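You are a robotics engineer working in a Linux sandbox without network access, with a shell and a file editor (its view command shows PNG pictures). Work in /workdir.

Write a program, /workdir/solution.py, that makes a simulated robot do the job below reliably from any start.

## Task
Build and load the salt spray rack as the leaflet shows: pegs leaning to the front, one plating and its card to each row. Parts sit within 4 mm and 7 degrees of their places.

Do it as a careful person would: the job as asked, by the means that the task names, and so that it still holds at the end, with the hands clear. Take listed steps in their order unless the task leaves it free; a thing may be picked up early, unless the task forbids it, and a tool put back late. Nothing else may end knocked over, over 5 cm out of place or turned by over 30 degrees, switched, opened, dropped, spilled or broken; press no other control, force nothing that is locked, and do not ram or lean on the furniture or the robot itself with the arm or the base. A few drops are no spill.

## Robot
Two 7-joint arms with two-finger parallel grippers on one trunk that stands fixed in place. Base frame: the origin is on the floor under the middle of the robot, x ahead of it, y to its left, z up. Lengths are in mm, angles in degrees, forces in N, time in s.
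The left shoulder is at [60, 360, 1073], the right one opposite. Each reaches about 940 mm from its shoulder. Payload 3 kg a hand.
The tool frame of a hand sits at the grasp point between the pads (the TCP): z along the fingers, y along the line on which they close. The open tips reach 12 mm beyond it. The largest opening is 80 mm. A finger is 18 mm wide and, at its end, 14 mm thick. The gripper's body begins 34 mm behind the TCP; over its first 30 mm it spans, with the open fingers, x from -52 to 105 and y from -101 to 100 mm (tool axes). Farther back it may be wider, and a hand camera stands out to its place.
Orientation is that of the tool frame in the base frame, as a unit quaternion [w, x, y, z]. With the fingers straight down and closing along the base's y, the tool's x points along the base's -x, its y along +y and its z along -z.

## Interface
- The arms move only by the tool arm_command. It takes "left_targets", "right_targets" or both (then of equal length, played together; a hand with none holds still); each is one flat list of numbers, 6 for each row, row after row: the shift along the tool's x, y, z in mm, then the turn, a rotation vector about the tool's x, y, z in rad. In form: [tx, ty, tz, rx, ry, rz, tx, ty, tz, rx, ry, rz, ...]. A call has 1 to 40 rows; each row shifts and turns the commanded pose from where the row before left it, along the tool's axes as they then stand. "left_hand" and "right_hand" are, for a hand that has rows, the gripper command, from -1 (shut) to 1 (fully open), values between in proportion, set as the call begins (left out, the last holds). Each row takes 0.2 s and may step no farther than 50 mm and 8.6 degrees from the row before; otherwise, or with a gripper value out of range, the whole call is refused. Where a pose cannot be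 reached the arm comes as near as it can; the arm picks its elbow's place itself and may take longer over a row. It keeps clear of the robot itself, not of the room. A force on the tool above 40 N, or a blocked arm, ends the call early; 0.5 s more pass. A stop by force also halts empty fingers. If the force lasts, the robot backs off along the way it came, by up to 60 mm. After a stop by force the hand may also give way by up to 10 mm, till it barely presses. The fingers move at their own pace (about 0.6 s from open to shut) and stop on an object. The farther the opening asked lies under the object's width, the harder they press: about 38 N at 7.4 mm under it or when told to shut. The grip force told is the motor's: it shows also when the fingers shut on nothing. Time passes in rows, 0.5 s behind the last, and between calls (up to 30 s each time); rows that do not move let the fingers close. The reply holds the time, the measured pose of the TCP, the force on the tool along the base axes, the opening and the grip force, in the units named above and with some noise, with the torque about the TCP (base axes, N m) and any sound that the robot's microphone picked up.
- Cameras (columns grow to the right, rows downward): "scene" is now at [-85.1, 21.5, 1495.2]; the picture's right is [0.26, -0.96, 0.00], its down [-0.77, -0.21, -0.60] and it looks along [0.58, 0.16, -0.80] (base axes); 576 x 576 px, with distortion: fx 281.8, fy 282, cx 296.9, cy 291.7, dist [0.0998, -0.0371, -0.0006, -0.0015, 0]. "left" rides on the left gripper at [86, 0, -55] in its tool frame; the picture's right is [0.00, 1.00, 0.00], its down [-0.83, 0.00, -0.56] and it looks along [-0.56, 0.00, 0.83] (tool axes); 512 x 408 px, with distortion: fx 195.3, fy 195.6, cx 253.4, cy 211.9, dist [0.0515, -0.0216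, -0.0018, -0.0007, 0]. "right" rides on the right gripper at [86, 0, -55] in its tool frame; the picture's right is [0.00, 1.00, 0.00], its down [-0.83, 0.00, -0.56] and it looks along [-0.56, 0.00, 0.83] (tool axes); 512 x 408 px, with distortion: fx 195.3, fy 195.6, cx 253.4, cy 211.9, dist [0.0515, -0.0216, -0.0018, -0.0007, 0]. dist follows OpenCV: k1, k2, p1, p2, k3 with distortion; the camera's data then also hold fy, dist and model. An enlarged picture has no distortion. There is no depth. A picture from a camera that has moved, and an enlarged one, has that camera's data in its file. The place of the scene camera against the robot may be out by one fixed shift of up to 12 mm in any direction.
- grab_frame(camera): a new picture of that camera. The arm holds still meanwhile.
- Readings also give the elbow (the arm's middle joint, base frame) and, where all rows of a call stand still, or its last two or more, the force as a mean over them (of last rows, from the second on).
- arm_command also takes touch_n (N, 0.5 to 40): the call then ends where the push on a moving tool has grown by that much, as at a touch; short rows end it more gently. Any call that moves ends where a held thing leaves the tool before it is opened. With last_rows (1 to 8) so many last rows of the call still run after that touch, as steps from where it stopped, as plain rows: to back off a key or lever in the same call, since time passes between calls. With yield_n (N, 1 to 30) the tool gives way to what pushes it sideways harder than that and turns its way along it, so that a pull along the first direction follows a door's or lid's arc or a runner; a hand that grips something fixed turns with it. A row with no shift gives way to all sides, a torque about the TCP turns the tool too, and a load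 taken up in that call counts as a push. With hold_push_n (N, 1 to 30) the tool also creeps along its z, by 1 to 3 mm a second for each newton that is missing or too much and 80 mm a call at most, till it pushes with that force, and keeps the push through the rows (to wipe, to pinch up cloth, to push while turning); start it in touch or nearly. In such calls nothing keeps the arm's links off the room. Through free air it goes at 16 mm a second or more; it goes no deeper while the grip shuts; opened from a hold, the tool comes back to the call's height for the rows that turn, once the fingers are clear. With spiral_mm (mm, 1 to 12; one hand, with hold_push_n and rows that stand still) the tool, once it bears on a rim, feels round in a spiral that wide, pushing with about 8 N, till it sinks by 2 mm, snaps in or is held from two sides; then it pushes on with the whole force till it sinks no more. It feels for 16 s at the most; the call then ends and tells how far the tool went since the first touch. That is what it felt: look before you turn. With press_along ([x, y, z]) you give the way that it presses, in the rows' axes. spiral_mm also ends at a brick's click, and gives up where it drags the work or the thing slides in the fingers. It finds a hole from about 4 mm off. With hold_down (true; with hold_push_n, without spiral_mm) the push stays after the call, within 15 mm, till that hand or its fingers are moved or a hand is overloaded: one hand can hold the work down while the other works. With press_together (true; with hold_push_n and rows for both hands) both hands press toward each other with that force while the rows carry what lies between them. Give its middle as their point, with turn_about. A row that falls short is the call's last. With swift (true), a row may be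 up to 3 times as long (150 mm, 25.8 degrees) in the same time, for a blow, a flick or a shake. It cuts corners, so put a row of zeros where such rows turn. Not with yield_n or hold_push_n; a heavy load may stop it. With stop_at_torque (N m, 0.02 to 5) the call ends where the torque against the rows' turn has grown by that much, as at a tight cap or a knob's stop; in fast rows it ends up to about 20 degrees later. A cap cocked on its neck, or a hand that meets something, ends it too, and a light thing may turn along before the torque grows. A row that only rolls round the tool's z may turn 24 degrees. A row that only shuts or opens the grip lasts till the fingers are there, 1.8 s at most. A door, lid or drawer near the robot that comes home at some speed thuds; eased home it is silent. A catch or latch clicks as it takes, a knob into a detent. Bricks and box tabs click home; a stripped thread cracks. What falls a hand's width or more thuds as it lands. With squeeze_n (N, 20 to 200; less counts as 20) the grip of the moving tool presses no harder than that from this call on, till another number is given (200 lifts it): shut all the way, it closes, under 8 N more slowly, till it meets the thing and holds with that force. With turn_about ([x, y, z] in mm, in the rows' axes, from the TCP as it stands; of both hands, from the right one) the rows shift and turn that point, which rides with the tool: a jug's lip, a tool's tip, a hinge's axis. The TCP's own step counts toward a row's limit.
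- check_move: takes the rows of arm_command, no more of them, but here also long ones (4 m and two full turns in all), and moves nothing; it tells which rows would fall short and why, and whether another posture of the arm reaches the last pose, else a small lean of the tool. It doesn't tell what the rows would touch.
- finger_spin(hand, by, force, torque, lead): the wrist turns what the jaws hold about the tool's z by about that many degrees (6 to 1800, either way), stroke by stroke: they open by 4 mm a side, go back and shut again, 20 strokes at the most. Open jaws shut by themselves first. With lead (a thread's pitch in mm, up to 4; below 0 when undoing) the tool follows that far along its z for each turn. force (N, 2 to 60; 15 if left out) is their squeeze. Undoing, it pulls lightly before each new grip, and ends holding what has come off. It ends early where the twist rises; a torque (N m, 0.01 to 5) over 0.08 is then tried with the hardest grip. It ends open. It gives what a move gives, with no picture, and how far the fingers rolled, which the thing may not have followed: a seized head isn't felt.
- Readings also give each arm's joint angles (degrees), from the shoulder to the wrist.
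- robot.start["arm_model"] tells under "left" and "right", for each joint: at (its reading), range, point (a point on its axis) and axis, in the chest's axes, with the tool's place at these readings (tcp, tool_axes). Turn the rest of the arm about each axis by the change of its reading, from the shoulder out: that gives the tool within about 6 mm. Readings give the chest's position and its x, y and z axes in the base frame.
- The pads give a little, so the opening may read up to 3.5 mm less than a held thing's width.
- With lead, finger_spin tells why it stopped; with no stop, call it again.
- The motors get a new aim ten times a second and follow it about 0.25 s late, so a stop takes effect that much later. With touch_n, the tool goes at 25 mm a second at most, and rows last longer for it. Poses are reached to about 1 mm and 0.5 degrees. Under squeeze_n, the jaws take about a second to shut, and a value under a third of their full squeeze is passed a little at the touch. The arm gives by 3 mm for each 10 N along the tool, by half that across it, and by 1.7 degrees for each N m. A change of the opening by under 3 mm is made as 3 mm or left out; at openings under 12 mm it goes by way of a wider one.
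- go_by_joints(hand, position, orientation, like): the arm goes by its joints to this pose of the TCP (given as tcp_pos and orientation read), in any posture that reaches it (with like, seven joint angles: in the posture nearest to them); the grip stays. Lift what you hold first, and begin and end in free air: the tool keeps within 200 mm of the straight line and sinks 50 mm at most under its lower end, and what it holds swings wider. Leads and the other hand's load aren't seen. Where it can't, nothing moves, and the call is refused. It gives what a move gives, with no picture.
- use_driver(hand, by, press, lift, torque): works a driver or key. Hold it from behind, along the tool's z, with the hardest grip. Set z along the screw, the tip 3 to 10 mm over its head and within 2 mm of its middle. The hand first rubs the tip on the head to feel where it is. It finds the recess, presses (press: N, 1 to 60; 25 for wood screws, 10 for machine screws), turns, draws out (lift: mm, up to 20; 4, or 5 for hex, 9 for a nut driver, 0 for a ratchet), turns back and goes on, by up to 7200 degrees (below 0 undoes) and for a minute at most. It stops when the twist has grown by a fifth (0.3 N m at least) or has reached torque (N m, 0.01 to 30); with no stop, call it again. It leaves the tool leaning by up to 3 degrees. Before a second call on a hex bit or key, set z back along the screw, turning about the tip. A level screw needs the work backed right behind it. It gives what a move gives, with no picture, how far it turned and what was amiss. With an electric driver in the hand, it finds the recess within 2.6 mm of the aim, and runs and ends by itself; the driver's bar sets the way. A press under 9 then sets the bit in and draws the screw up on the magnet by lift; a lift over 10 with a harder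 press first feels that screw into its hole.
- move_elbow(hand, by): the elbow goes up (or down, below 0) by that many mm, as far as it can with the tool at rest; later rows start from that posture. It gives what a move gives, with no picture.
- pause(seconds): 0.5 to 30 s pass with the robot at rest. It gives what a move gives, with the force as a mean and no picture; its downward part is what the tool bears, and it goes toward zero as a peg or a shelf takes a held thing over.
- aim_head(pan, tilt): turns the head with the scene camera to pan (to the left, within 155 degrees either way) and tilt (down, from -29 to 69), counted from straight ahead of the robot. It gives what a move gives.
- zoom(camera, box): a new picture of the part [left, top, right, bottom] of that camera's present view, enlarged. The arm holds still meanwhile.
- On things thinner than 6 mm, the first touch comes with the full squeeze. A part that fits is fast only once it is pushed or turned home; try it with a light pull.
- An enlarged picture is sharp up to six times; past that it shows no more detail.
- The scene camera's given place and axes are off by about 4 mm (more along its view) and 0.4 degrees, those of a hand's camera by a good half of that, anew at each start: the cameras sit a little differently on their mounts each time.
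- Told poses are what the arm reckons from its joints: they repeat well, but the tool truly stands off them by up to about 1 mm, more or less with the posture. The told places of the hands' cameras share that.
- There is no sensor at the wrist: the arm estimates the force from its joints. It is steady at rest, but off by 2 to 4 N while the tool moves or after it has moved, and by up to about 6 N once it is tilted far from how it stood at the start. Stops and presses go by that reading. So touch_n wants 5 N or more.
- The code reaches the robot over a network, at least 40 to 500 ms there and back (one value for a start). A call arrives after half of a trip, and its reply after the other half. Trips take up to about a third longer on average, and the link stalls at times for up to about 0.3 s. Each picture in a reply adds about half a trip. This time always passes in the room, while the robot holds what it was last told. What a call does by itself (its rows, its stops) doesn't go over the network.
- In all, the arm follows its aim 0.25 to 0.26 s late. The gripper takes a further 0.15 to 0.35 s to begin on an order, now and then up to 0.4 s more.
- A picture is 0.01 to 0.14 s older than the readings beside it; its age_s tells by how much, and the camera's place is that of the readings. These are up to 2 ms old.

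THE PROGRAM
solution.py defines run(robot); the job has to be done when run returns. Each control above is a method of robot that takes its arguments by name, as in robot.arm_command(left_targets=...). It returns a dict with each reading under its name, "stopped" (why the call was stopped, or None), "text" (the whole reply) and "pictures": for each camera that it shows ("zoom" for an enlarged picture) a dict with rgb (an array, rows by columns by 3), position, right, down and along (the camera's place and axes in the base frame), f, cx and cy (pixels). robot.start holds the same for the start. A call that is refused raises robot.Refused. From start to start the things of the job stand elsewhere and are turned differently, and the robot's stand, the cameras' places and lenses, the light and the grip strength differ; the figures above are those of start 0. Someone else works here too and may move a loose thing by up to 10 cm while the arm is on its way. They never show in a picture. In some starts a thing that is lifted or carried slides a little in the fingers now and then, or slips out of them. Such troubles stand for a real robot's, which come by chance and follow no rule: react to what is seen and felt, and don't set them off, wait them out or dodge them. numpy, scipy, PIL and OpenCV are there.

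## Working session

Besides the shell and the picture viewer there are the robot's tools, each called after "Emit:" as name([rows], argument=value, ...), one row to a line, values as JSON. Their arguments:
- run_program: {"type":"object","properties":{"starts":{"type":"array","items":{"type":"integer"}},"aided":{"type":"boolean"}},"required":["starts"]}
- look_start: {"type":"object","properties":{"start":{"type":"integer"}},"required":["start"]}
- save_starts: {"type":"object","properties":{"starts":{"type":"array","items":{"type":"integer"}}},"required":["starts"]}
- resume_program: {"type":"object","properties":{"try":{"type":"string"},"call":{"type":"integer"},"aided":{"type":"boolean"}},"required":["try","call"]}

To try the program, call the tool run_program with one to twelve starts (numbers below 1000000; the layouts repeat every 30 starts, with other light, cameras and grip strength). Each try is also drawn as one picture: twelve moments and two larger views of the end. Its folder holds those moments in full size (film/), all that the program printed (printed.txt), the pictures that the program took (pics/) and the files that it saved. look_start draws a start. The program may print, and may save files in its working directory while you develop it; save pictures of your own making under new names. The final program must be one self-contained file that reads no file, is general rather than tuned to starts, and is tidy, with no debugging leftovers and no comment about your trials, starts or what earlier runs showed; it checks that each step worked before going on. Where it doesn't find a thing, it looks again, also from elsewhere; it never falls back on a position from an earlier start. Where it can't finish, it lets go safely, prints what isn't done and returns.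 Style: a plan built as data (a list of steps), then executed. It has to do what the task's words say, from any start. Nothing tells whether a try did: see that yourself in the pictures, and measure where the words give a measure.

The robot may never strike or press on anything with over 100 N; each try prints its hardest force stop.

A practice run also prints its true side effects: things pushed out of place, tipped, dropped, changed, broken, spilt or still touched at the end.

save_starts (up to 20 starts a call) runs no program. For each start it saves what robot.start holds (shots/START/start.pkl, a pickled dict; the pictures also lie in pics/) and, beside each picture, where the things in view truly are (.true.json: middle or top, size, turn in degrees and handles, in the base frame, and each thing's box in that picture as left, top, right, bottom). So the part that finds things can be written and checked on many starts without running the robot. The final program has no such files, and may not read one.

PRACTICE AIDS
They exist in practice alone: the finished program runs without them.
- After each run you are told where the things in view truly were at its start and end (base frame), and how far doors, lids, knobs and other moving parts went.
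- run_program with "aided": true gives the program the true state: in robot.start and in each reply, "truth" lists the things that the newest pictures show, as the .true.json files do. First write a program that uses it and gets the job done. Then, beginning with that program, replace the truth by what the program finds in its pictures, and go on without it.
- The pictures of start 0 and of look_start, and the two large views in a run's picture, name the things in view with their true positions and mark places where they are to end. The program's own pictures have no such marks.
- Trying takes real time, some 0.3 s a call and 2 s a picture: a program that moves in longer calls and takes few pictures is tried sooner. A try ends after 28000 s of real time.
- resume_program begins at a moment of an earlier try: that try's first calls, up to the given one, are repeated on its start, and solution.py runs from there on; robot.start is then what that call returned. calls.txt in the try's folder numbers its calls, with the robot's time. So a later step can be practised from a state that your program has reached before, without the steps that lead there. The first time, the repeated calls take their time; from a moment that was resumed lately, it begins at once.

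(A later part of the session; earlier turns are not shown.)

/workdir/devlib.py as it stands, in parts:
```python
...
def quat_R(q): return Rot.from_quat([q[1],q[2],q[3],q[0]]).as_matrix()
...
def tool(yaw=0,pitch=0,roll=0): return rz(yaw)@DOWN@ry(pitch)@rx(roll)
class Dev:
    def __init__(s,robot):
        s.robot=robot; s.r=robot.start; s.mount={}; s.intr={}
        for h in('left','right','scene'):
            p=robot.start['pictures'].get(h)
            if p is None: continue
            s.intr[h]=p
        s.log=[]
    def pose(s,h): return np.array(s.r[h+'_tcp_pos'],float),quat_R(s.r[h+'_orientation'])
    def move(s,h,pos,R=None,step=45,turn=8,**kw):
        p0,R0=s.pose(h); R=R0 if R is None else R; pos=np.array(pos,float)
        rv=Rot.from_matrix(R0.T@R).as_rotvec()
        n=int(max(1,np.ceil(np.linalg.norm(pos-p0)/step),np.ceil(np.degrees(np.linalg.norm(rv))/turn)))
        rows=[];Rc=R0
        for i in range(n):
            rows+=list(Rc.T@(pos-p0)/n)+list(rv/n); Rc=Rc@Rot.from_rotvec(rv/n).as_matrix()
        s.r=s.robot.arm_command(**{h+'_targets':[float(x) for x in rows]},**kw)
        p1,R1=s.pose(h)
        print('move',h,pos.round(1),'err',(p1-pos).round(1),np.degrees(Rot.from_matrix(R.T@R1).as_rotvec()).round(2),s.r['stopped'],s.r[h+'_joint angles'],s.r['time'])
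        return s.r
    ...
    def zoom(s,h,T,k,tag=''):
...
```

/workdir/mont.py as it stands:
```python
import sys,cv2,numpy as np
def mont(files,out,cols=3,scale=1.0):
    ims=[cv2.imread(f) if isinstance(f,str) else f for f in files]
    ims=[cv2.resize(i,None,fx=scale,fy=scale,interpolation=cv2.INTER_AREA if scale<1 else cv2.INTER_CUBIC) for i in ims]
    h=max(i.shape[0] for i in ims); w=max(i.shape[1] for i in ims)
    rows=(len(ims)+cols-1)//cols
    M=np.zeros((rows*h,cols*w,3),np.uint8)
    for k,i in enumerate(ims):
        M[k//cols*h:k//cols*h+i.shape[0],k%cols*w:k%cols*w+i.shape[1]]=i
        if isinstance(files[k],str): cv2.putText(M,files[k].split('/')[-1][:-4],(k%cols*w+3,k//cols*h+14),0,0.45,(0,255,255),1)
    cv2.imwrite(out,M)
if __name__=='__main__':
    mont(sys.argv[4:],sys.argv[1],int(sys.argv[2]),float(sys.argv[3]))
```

View /workdir/pics/m.png

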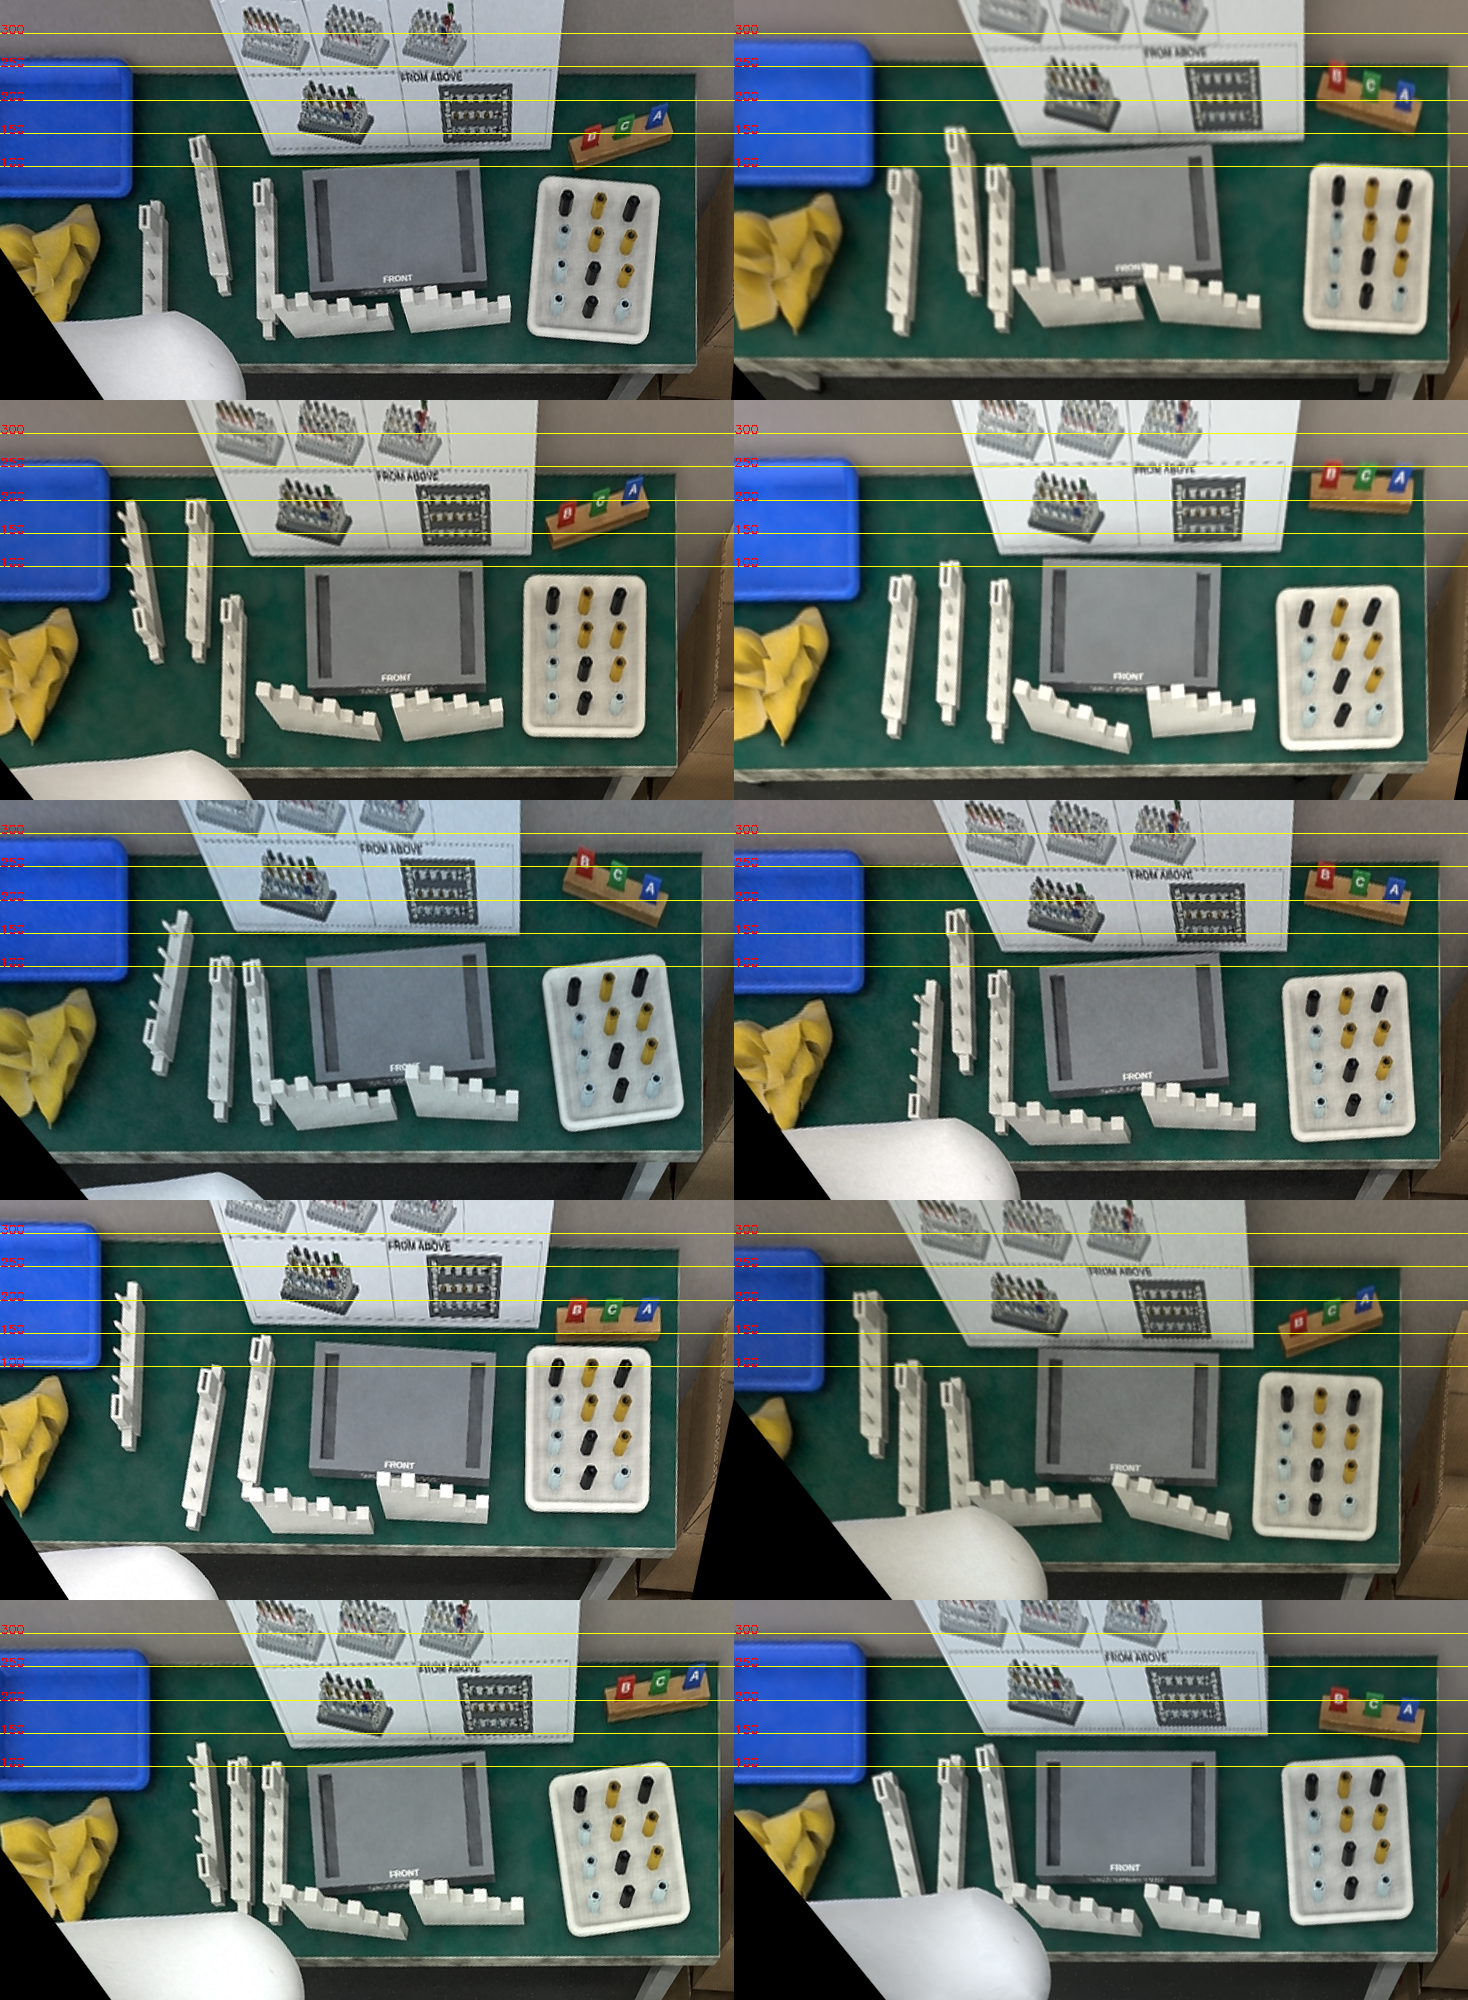

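View /workdir/pics/m2.png

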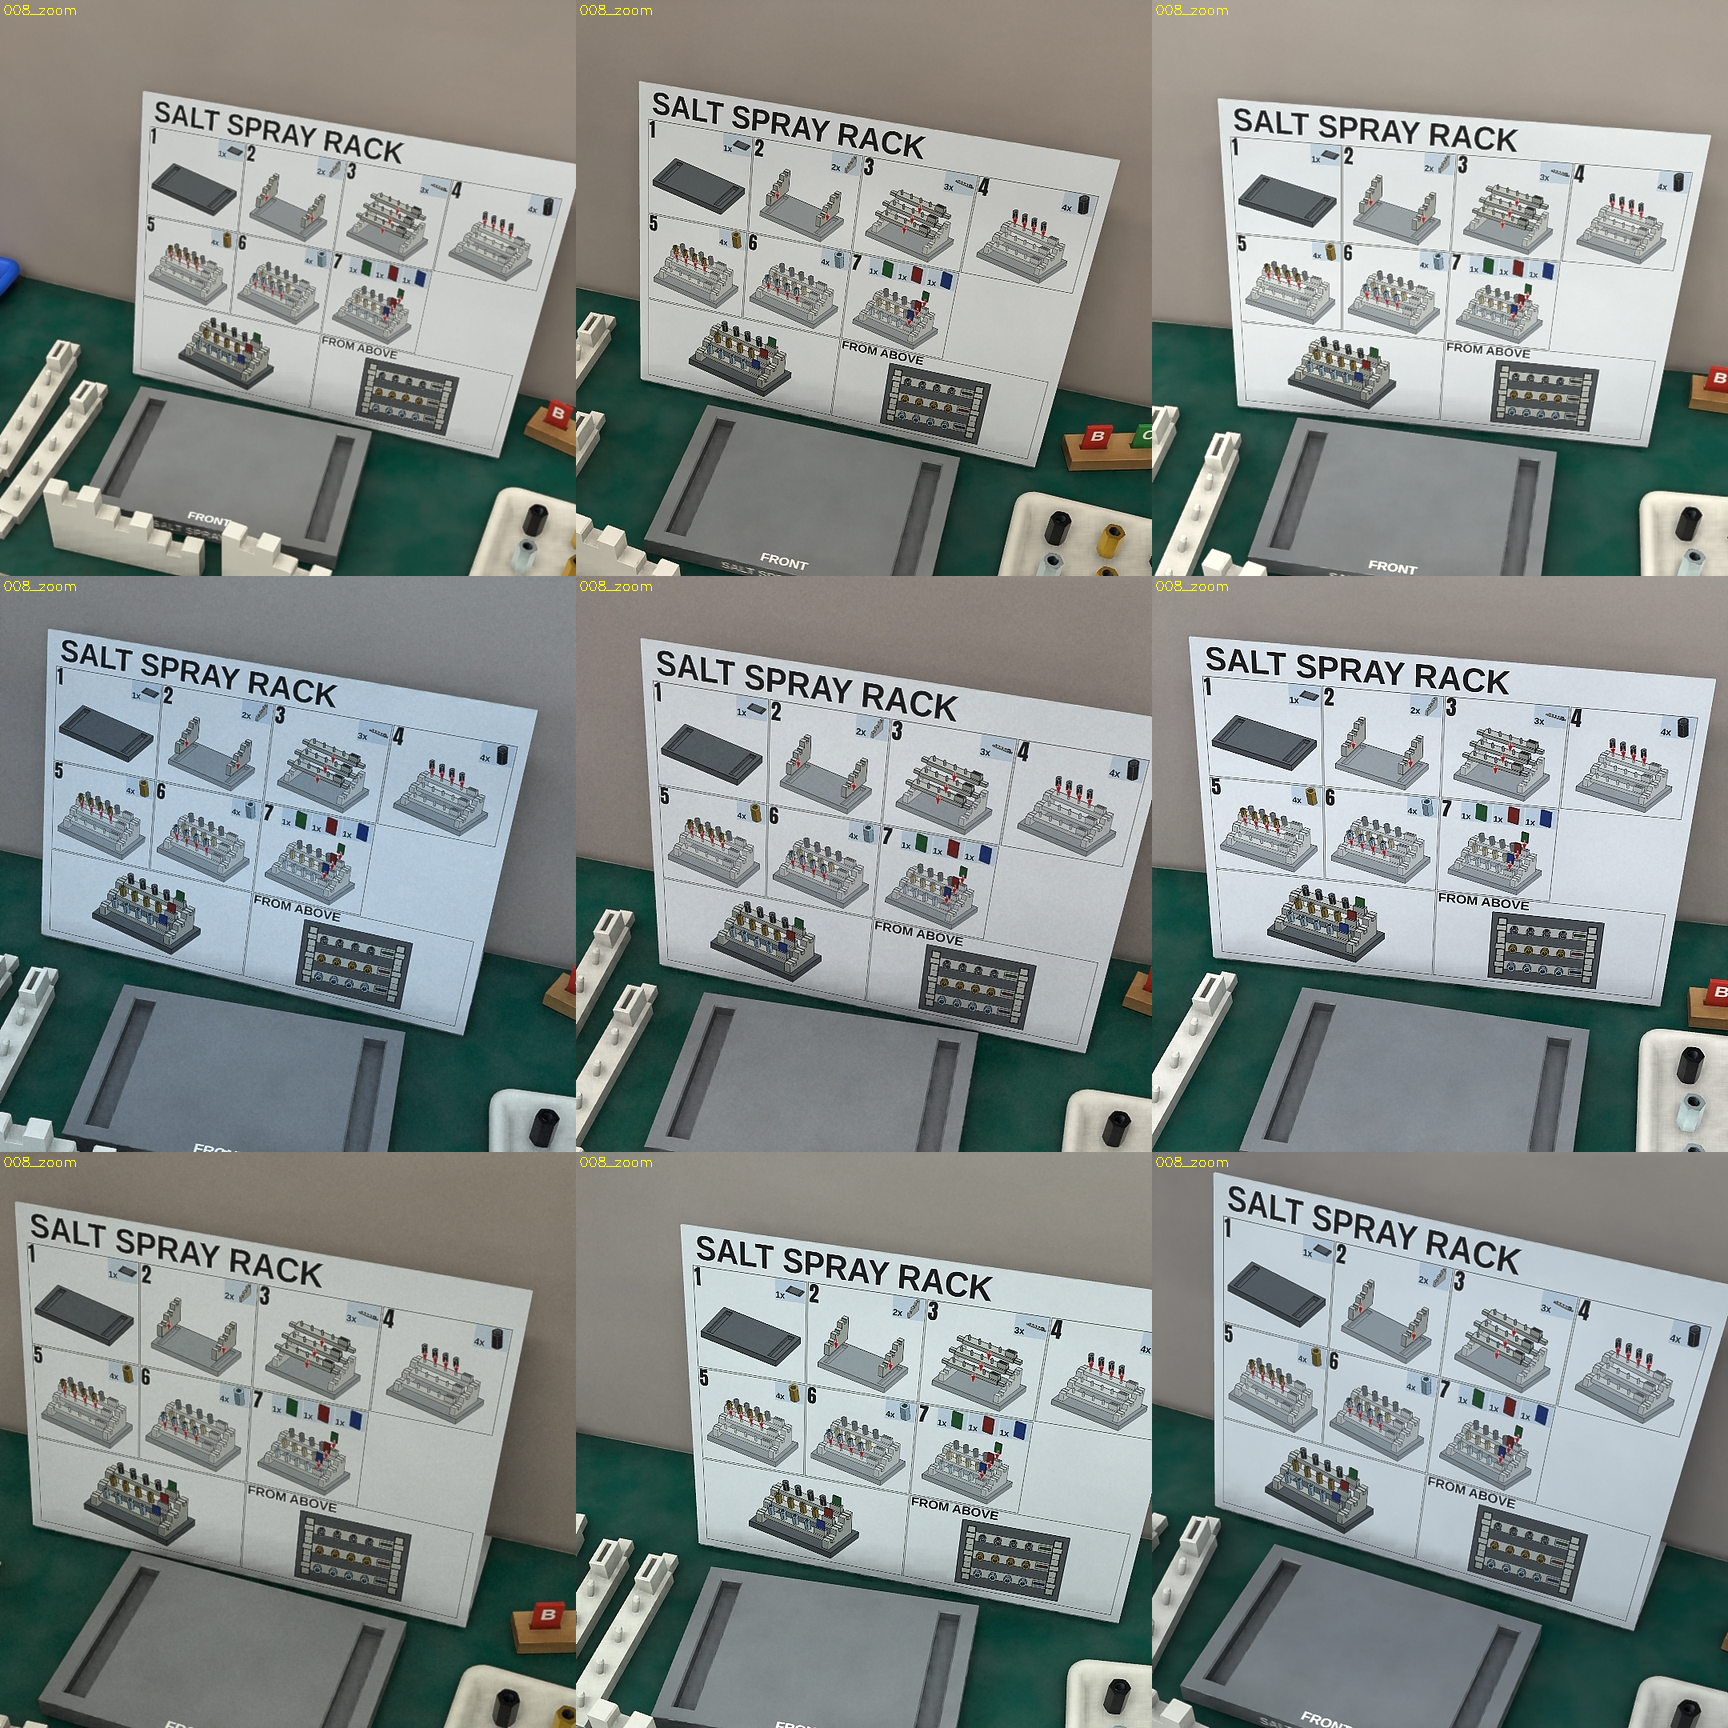

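```bash
cd /workdir; sed -i "s/z=r\['pictures'\]\['zoom'\]; print.*/z=r['pictures']['zoom']/" devlib.py; sed -i "s/^        print('move'/        if s.verbose: print('move'/; s/s.log=\[\]/s.verbose=False/" devlib.py; cat > body.py <<'E'
def run(robot):
    D=Dev(robot)
    np.set_printoptions(precision=2,suppress=True)
    # commanded vs measured
    h='right'; p,R=D.pose(h); cmd=p.copy()
    for d in [(0,0,0),(40,0,0),(0,0,0),(0,0,0),(1,0,0),(1,0,0),(-1,0,0),(-1,0,0),(0,40,0),(0,0,0),(0,-.5,0),(0,-.5,0),(0,0,40),(0,0,-1),(40,0,-40)]:
        D.r=robot.arm_command(right_targets=list(d)+[0,0,0]); cmd+=R@np.array(d); print(d,D.pose(h)[0]-cmd,D.r['right_orientation'],D.r['right_contact_force'],D.r['time'])
    D.move('left',[400,250,1100],tool(0,0))
    def touch(h,tag,to):
        r=D.move(h,to,touch_n=6); print(tag,r[h+'_tcp_pos'],r[h+'_contact_force'],r['stopped'])
        p,R=D.pose(h); D.move(h,p-[60,0,0])
    D.move(h,[550,-400,1080],tool(0,0))
    D.move(h,[630,-400,1080],tool(0,-90),right_hand=-1); touch(h,'tips',[720,-400,1080])
    D.move(h,[560,-400,1080],tool(0,-20),right_hand=1); D.move(h,[630,-400,1080]); touch(h,'pitch-20',[720,-400,1080])
    D.move(h,[560,-400,1080],tool(0,-10)); D.move(h,[620,-400,1080]); touch(h,'pitch-10',[720,-400,1080])
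    D.move(h,[560,-400,1080],tool(0,0)); D.move(h,[610,-400,1080]); touch(h,'pitch0',[720,-400,1080])
    D.move(h,[540,-400,1080],tool(30,-25)); D.move(h,[600,-400,1080]); touch(h,'yaw30 pitch-25',[720,-400,1080])
    D.move(h,[540,-400,1080],tool(-30,-25)); D.move(h,[600,-400,1080]); touch(h,'yaw-30 pitch-25',[720,-400,1080])
    D.move(h,[520,-400,1080],tool(90,0)); D.move(h,[570,-400,1080]); touch(h,'yaw90',[720,-400,1080])
    # photographs of the left hand
    D.move(h,[430,-120,1130],tool(90,-56))
    D.move('left',[430,200,1060],tool(0,0))
    for yaw in(0,-90,-180):
        D.move('left',[430,200,1060],tool(yaw,0),left_hand=0); print(D.r['left_tcp_pos'],D.r['left_orientation'],D.r['left_width']); D.zoom('right',[430,200,1170],1.6); D.zoom('right',[430,200,1090],5)
    D.move(h,[430,-400,1100],tool(0,0))
    D.move('left',[440,163,1000],tool(-90,0)); D.move('left',[480,163,842]); touch('left','leaflet',[530,163,842]); D.zoom('left',[446,163,772],1.1)
E
cat devlib.py body.py > solution.py; python3 - <<'E'
import pickle,numpy as np
exec(open('/workdir/devlib.py').read())
np.set_printoptions(precision=3,suppress=True,linewidth=200)
for s in range(8):
    d=pickle.load(open(f'/workdir/shots/{s}/start.pkl','rb'))
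    for h in('left',):
        p=d['pictures'][h]; R=quat_R(d[h+'_orientation']); print(s,R.T@(p['position']-d[h+'_tcp_pos']),R.T@p['along'],R.T@p['right'],p['f'],p['fy'],p['cx'],p['cy'],p['dist'],p['rgb'].shape,d['pictures']['right']['f'],p['model'])
E
```

```text
0 [ 85.792  -0.2   -53.972] [-0.562  0.     0.827] [0. 1. 0.] 195.3 195.6 253.4 211.9 [ 0.051 -0.022 -0.002 -0.001  0.   ] (408, 512, 3) 195.3 radial
1 [ 85.099   0.57  -54.   ] [-0.564  0.     0.826] [-0.001  1.    -0.001] 195.3 195.6 253.4 211.9 [ 0.051 -0.022 -0.002 -0.001  0.   ] (408, 512, 3) 195.3 radial
2 [ 85.801  -0.628 -54.1  ] [-0.563  0.     0.826] [-0.     1.    -0.001] 195.3 195.6 253.4 211.9 [ 0.051 -0.022 -0.002 -0.001  0.   ] (408, 512, 3) 195.3 radial
3 [ 85.407   0.571 -54.029] [-0.563 -0.002  0.826] [-0.001  1.     0.002] 195.3 195.6 253.4 211.9 [ 0.051 -0.022 -0.002 -0.001  0.   ] (408, 512, 3) 195.3 radial
4 [ 86.2   0.5 -53.6] [-0.561  0.001  0.828] [ 0.     1.    -0.001] 195.3 195.6 253.4 211.9 [ 0.051 -0.022 -0.002 -0.001  0.   ] (408, 512, 3) 195.3 radial
5 [ 85.302   0.737 -53.998] [-0.562 -0.002  0.827] [-0.001  1.     0.002] 195.3 195.6 253.4 211.9 [ 0.051 -0.022 -0.002 -0.001  0.   ] (408, 512, 3) 195.3 radial
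6 [ 85.5   0.5 -54.2] [-0.561 -0.     0.828] [0. 1. 0.] 195.3 195.6 253.4 211.9 [ 0.051 -0.022 -0.002 -0.001  0.   ] (408, 512, 3) 195.3 radial
7 [ 86.3   0.1 -54.3] [-0.563 -0.     0.827] [-0.002  1.    -0.001] 195.3 195.6 253.4 211.9 [ 0.051 -0.022 -0.002 -0.001  0.   ] (408, 512, 3) 195.3 radial
```

Emit:
run_program(starts=[0])

```text
start 0: the program crashed; ended at 14 s after 15 calls; force stops 0; side effects: none; picture: runs/008_start0/film.png
truly, at the start (base frame, mm): grey rack base middle [446.0, 163.0, 761.0], turned -86.0 degrees; stepped rack end middle [306.0, 242.0, 790.0], turned 5.0 degrees; stepped rack end middle [316.0, 68.0, 790.0], turned 6.0 degrees; peg bar middle [406.0, 355.0, 768.0], turned 1.0 degrees; silver test nut middle [382.0, -81.0, 768.0], turned -95.0 degrees; silver test nut middle [332.0, -77.0, 768.0], turned -95.0 degrees; silver test nut middle [324.0, -172.0, 768.0], turned -95.0 degrees; silver test nut middle [431.0, -85.0, 768.0], turned -95.0 degrees; blue lot card middle [599.0, -219.0, 775.0], turned -72.0 degrees; peg bar middle [471.0, 436.0, 768.0], turned 8.0 degrees; gold test nut middle [423.0, -181.0, 768.0], turned -95.0 degrees; gold test nut middle [374.0, -177.0, 768.0], turned -95.0 degrees; gold test nut middle [477.0, -137.0, 768.0], turned -95.0 degrees; gold test nut middle [427.0, -133.0, 768.0], turned -95.0 degrees; red lot card middle [568.0, -124.0, 775.0], turned -72.0 degrees; peg bar middle [372.0, 521.0, 768.0], turned 0.0 degrees
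truly, at the end (base frame, mm): grey rack base middle [446.0, 163.0, 761.0], turned -86.0 degrees; stepped rack end middle [306.0, 242.0, 790.0], turned 5.0 degrees; stepped rack end middle [316.0, 68.0, 790.0], turned 6.0 degrees; peg bar middle [406.0, 355.0, 768.0], turned 1.0 degrees; silver test nut middle [382.0, -81.0, 768.0], turned -95.0 degrees; silver test nut middle [332.0, -77.0, 768.0], turned -95.0 degrees; silver test nut middle [324.0, -172.0, 768.0], turned -95.0 degrees; silver test nut middle [431.0, -85.0, 768.0], turned -95.0 degrees; blue lot card middle [599.0, -219.0, 775.0], turned -72.0 degrees; peg bar middle [471.0, 436.0, 768.0], turned 8.0 degrees; gold test nut middle [423.0, -181.0, 768.0], turned -95.0 degrees; gold test nut middle [374.0, -177.0, 768.0], turned -95.0 degrees; gold test nut middle [477.0, -137.0, 768.0], turned -95.0 degrees; gold test nut middle [427.0, -133.0, 768.0], turned -95.0 degrees; red lot card middle [568.0, -124.0, 775.0], turned -72.0 degrees; peg bar middle [372.0, 521.0, 768.0], turned 0.0 degrees
(0, 0, 0) [0. 0. 0.] [0.0, 0.0, 1.0, 0.0] [-0.5, 0.1, 0.0] 1.4
(40, 0, 0) [-0.1 -0.2 -0.9] [0.001, 0.0, 1.0, 0.0] [2.1, -1.4, -2.2] 2.3
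(0, 0, 0) [ 0.  -0.2 -0.5] [0.0, -0.001, 1.0, 0.0] [1.3, -0.4, -1.4] 3.3
(0, 0, 0) [ 0.1 -0.2 -0.5] [0.0, -0.001, 1.0, 0.0] [1.2, -0.5, -1.5] 4.2
(1, 0, 0) [ 0.3 -0.5 -0.2] [0.0, 0.0, 1.0, 0.0] [1.1, -1.1, -1.0] 5.1
(1, 0, 0) [ 0.3 -0.6 -0.1] [0.0, 0.0, 1.0, 0.0] [1.4, -0.8, -1.5] 6.1
(-1, 0, 0) [ 0.3 -0.5 -0.5] [0.0, 0.0, 1.0, 0.0] [1.8, -0.3, -1.3] 7.0
(-1, 0, 0) [-0.8 -0.4 -0.4] [0.0, 0.0, 1.0, 0.0] [1.7, -0.5, -1.1] 7.9
(0, 40, 0) [-0.3 -0.2 -0.5] [0.0, 0.001, 1.0, -0.001] [-1.7, -2.6, -1.0] 8.9
(0, 0, 0) [-0.3 -0.5 -0.5] [0.0, 0.0, 1.0, 0.0] [-1.0, -1.4, 0.1] 9.8
(0, -0.5, 0) [-0.3  0.  -0.5] [0.0, 0.0, 1.0, 0.0] [-1.0, -1.6, -0.1] 10.7
(0, -0.5, 0) [-0.1 -0.5 -0.4] [0.0, 0.0, 1.0, 0.0] [-1.2, -1.5, 0.4] 11.7
(0, 0, 40) [ 0.1 -0.7 -0.6] [0.0, -0.001, 1.0, 0.0] [0.8, -2.3, -0.1] 12.8
(0, 0, -1) [-0.1 -0.7 -0.2] [0.0, 0.0, 1.0, 0.0] [0.3, -1.0, -1.0] 13.7
Traceback (most recent call last):
  File "solution.py", line 53, in run
    D.r=robot.arm_command(right_targets=list(d)+[0,0,0]); cmd+=R@np.array(d); print(d,D.pose(h)[0]-cmd,D.r['right_orientation'],D.r['right_contact_force'],D.r['time'])
        ~~~~~~~~~~~~~~~~~^^^^^^^^^^^^^^^^^^^^^^^^^^^^^^^
Refused: row 1 steps farther than a row can; nothing moved
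```

```bash
cd /workdir; R=$(ls -d runs/* | tail -1); head -16 $R/printed.txt; python3 mont.py pics/m.png 2 1.5 $(ls $R/pics/*zoom.png | head -6)
```

```text
(0, 0, 0) [0. 0. 0.] [0.0, 0.0, 1.0, 0.0] [-0.5, 0.1, 0.0] 1.4
(40, 0, 0) [-0.1 -0.2 -0.9] [0.001, 0.0, 1.0, 0.0] [2.1, -1.4, -2.2] 2.3
(0, 0, 0) [ 0.  -0.2 -0.5] [0.0, -0.001, 1.0, 0.0] [1.3, -0.4, -1.4] 3.3
(0, 0, 0) [ 0.1 -0.2 -0.5] [0.0, -0.001, 1.0, 0.0] [1.2, -0.5, -1.5] 4.2
(1, 0, 0) [ 0.3 -0.5 -0.2] [0.0, 0.0, 1.0, 0.0] [1.1, -1.1, -1.0] 5.1
(1, 0, 0) [ 0.3 -0.6 -0.1] [0.0, 0.0, 1.0, 0.0] [1.4, -0.8, -1.5] 6.1
(-1, 0, 0) [ 0.3 -0.5 -0.5] [0.0, 0.0, 1.0, 0.0] [1.8, -0.3, -1.3] 7.0
(-1, 0, 0) [-0.8 -0.4 -0.4] [0.0, 0.0, 1.0, 0.0] [1.7, -0.5, -1.1] 7.9
(0, 40, 0) [-0.3 -0.2 -0.5] [0.0, 0.001, 1.0, -0.001] [-1.7, -2.6, -1.0] 8.9
(0, 0, 0) [-0.3 -0.5 -0.5] [0.0, 0.0, 1.0, 0.0] [-1.0, -1.4, 0.1] 9.8
(0, -0.5, 0) [-0.3  0.  -0.5] [0.0, 0.0, 1.0, 0.0] [-1.0, -1.6, -0.1] 10.7
(0, -0.5, 0) [-0.1 -0.5 -0.4] [0.0, 0.0, 1.0, 0.0] [-1.2, -1.5, 0.4] 11.7
(0, 0, 40) [ 0.1 -0.7 -0.6] [0.0, -0.001, 1.0, 0.0] [0.8, -2.3, -0.1] 12.8
(0, 0, -1) [-0.1 -0.7 -0.2] [0.0, 0.0, 1.0, 0.0] [0.3, -1.0, -1.0] 13.7
Traceback (most recent call last):
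Traceback (most recent call last):
  File "/workdir/mont.py", line 13, in <module>
    mont(sys.argv[4:],sys.argv[1],int(sys.argv[2]),float(sys.argv[3]))
    ~~~~^^^^^^^^^^^^^^^^^^^^^^^^^^^^^^^^^^^^^^^^^^^^^^^^^^^^^^^^^^^^^^
  File "/workdir/mont.py", line 5, in mont
    h=max(i.shape[0] for i in ims); w=max(i.shape[1] for i in ims)
ValueError: max() iterable argument is empty
```

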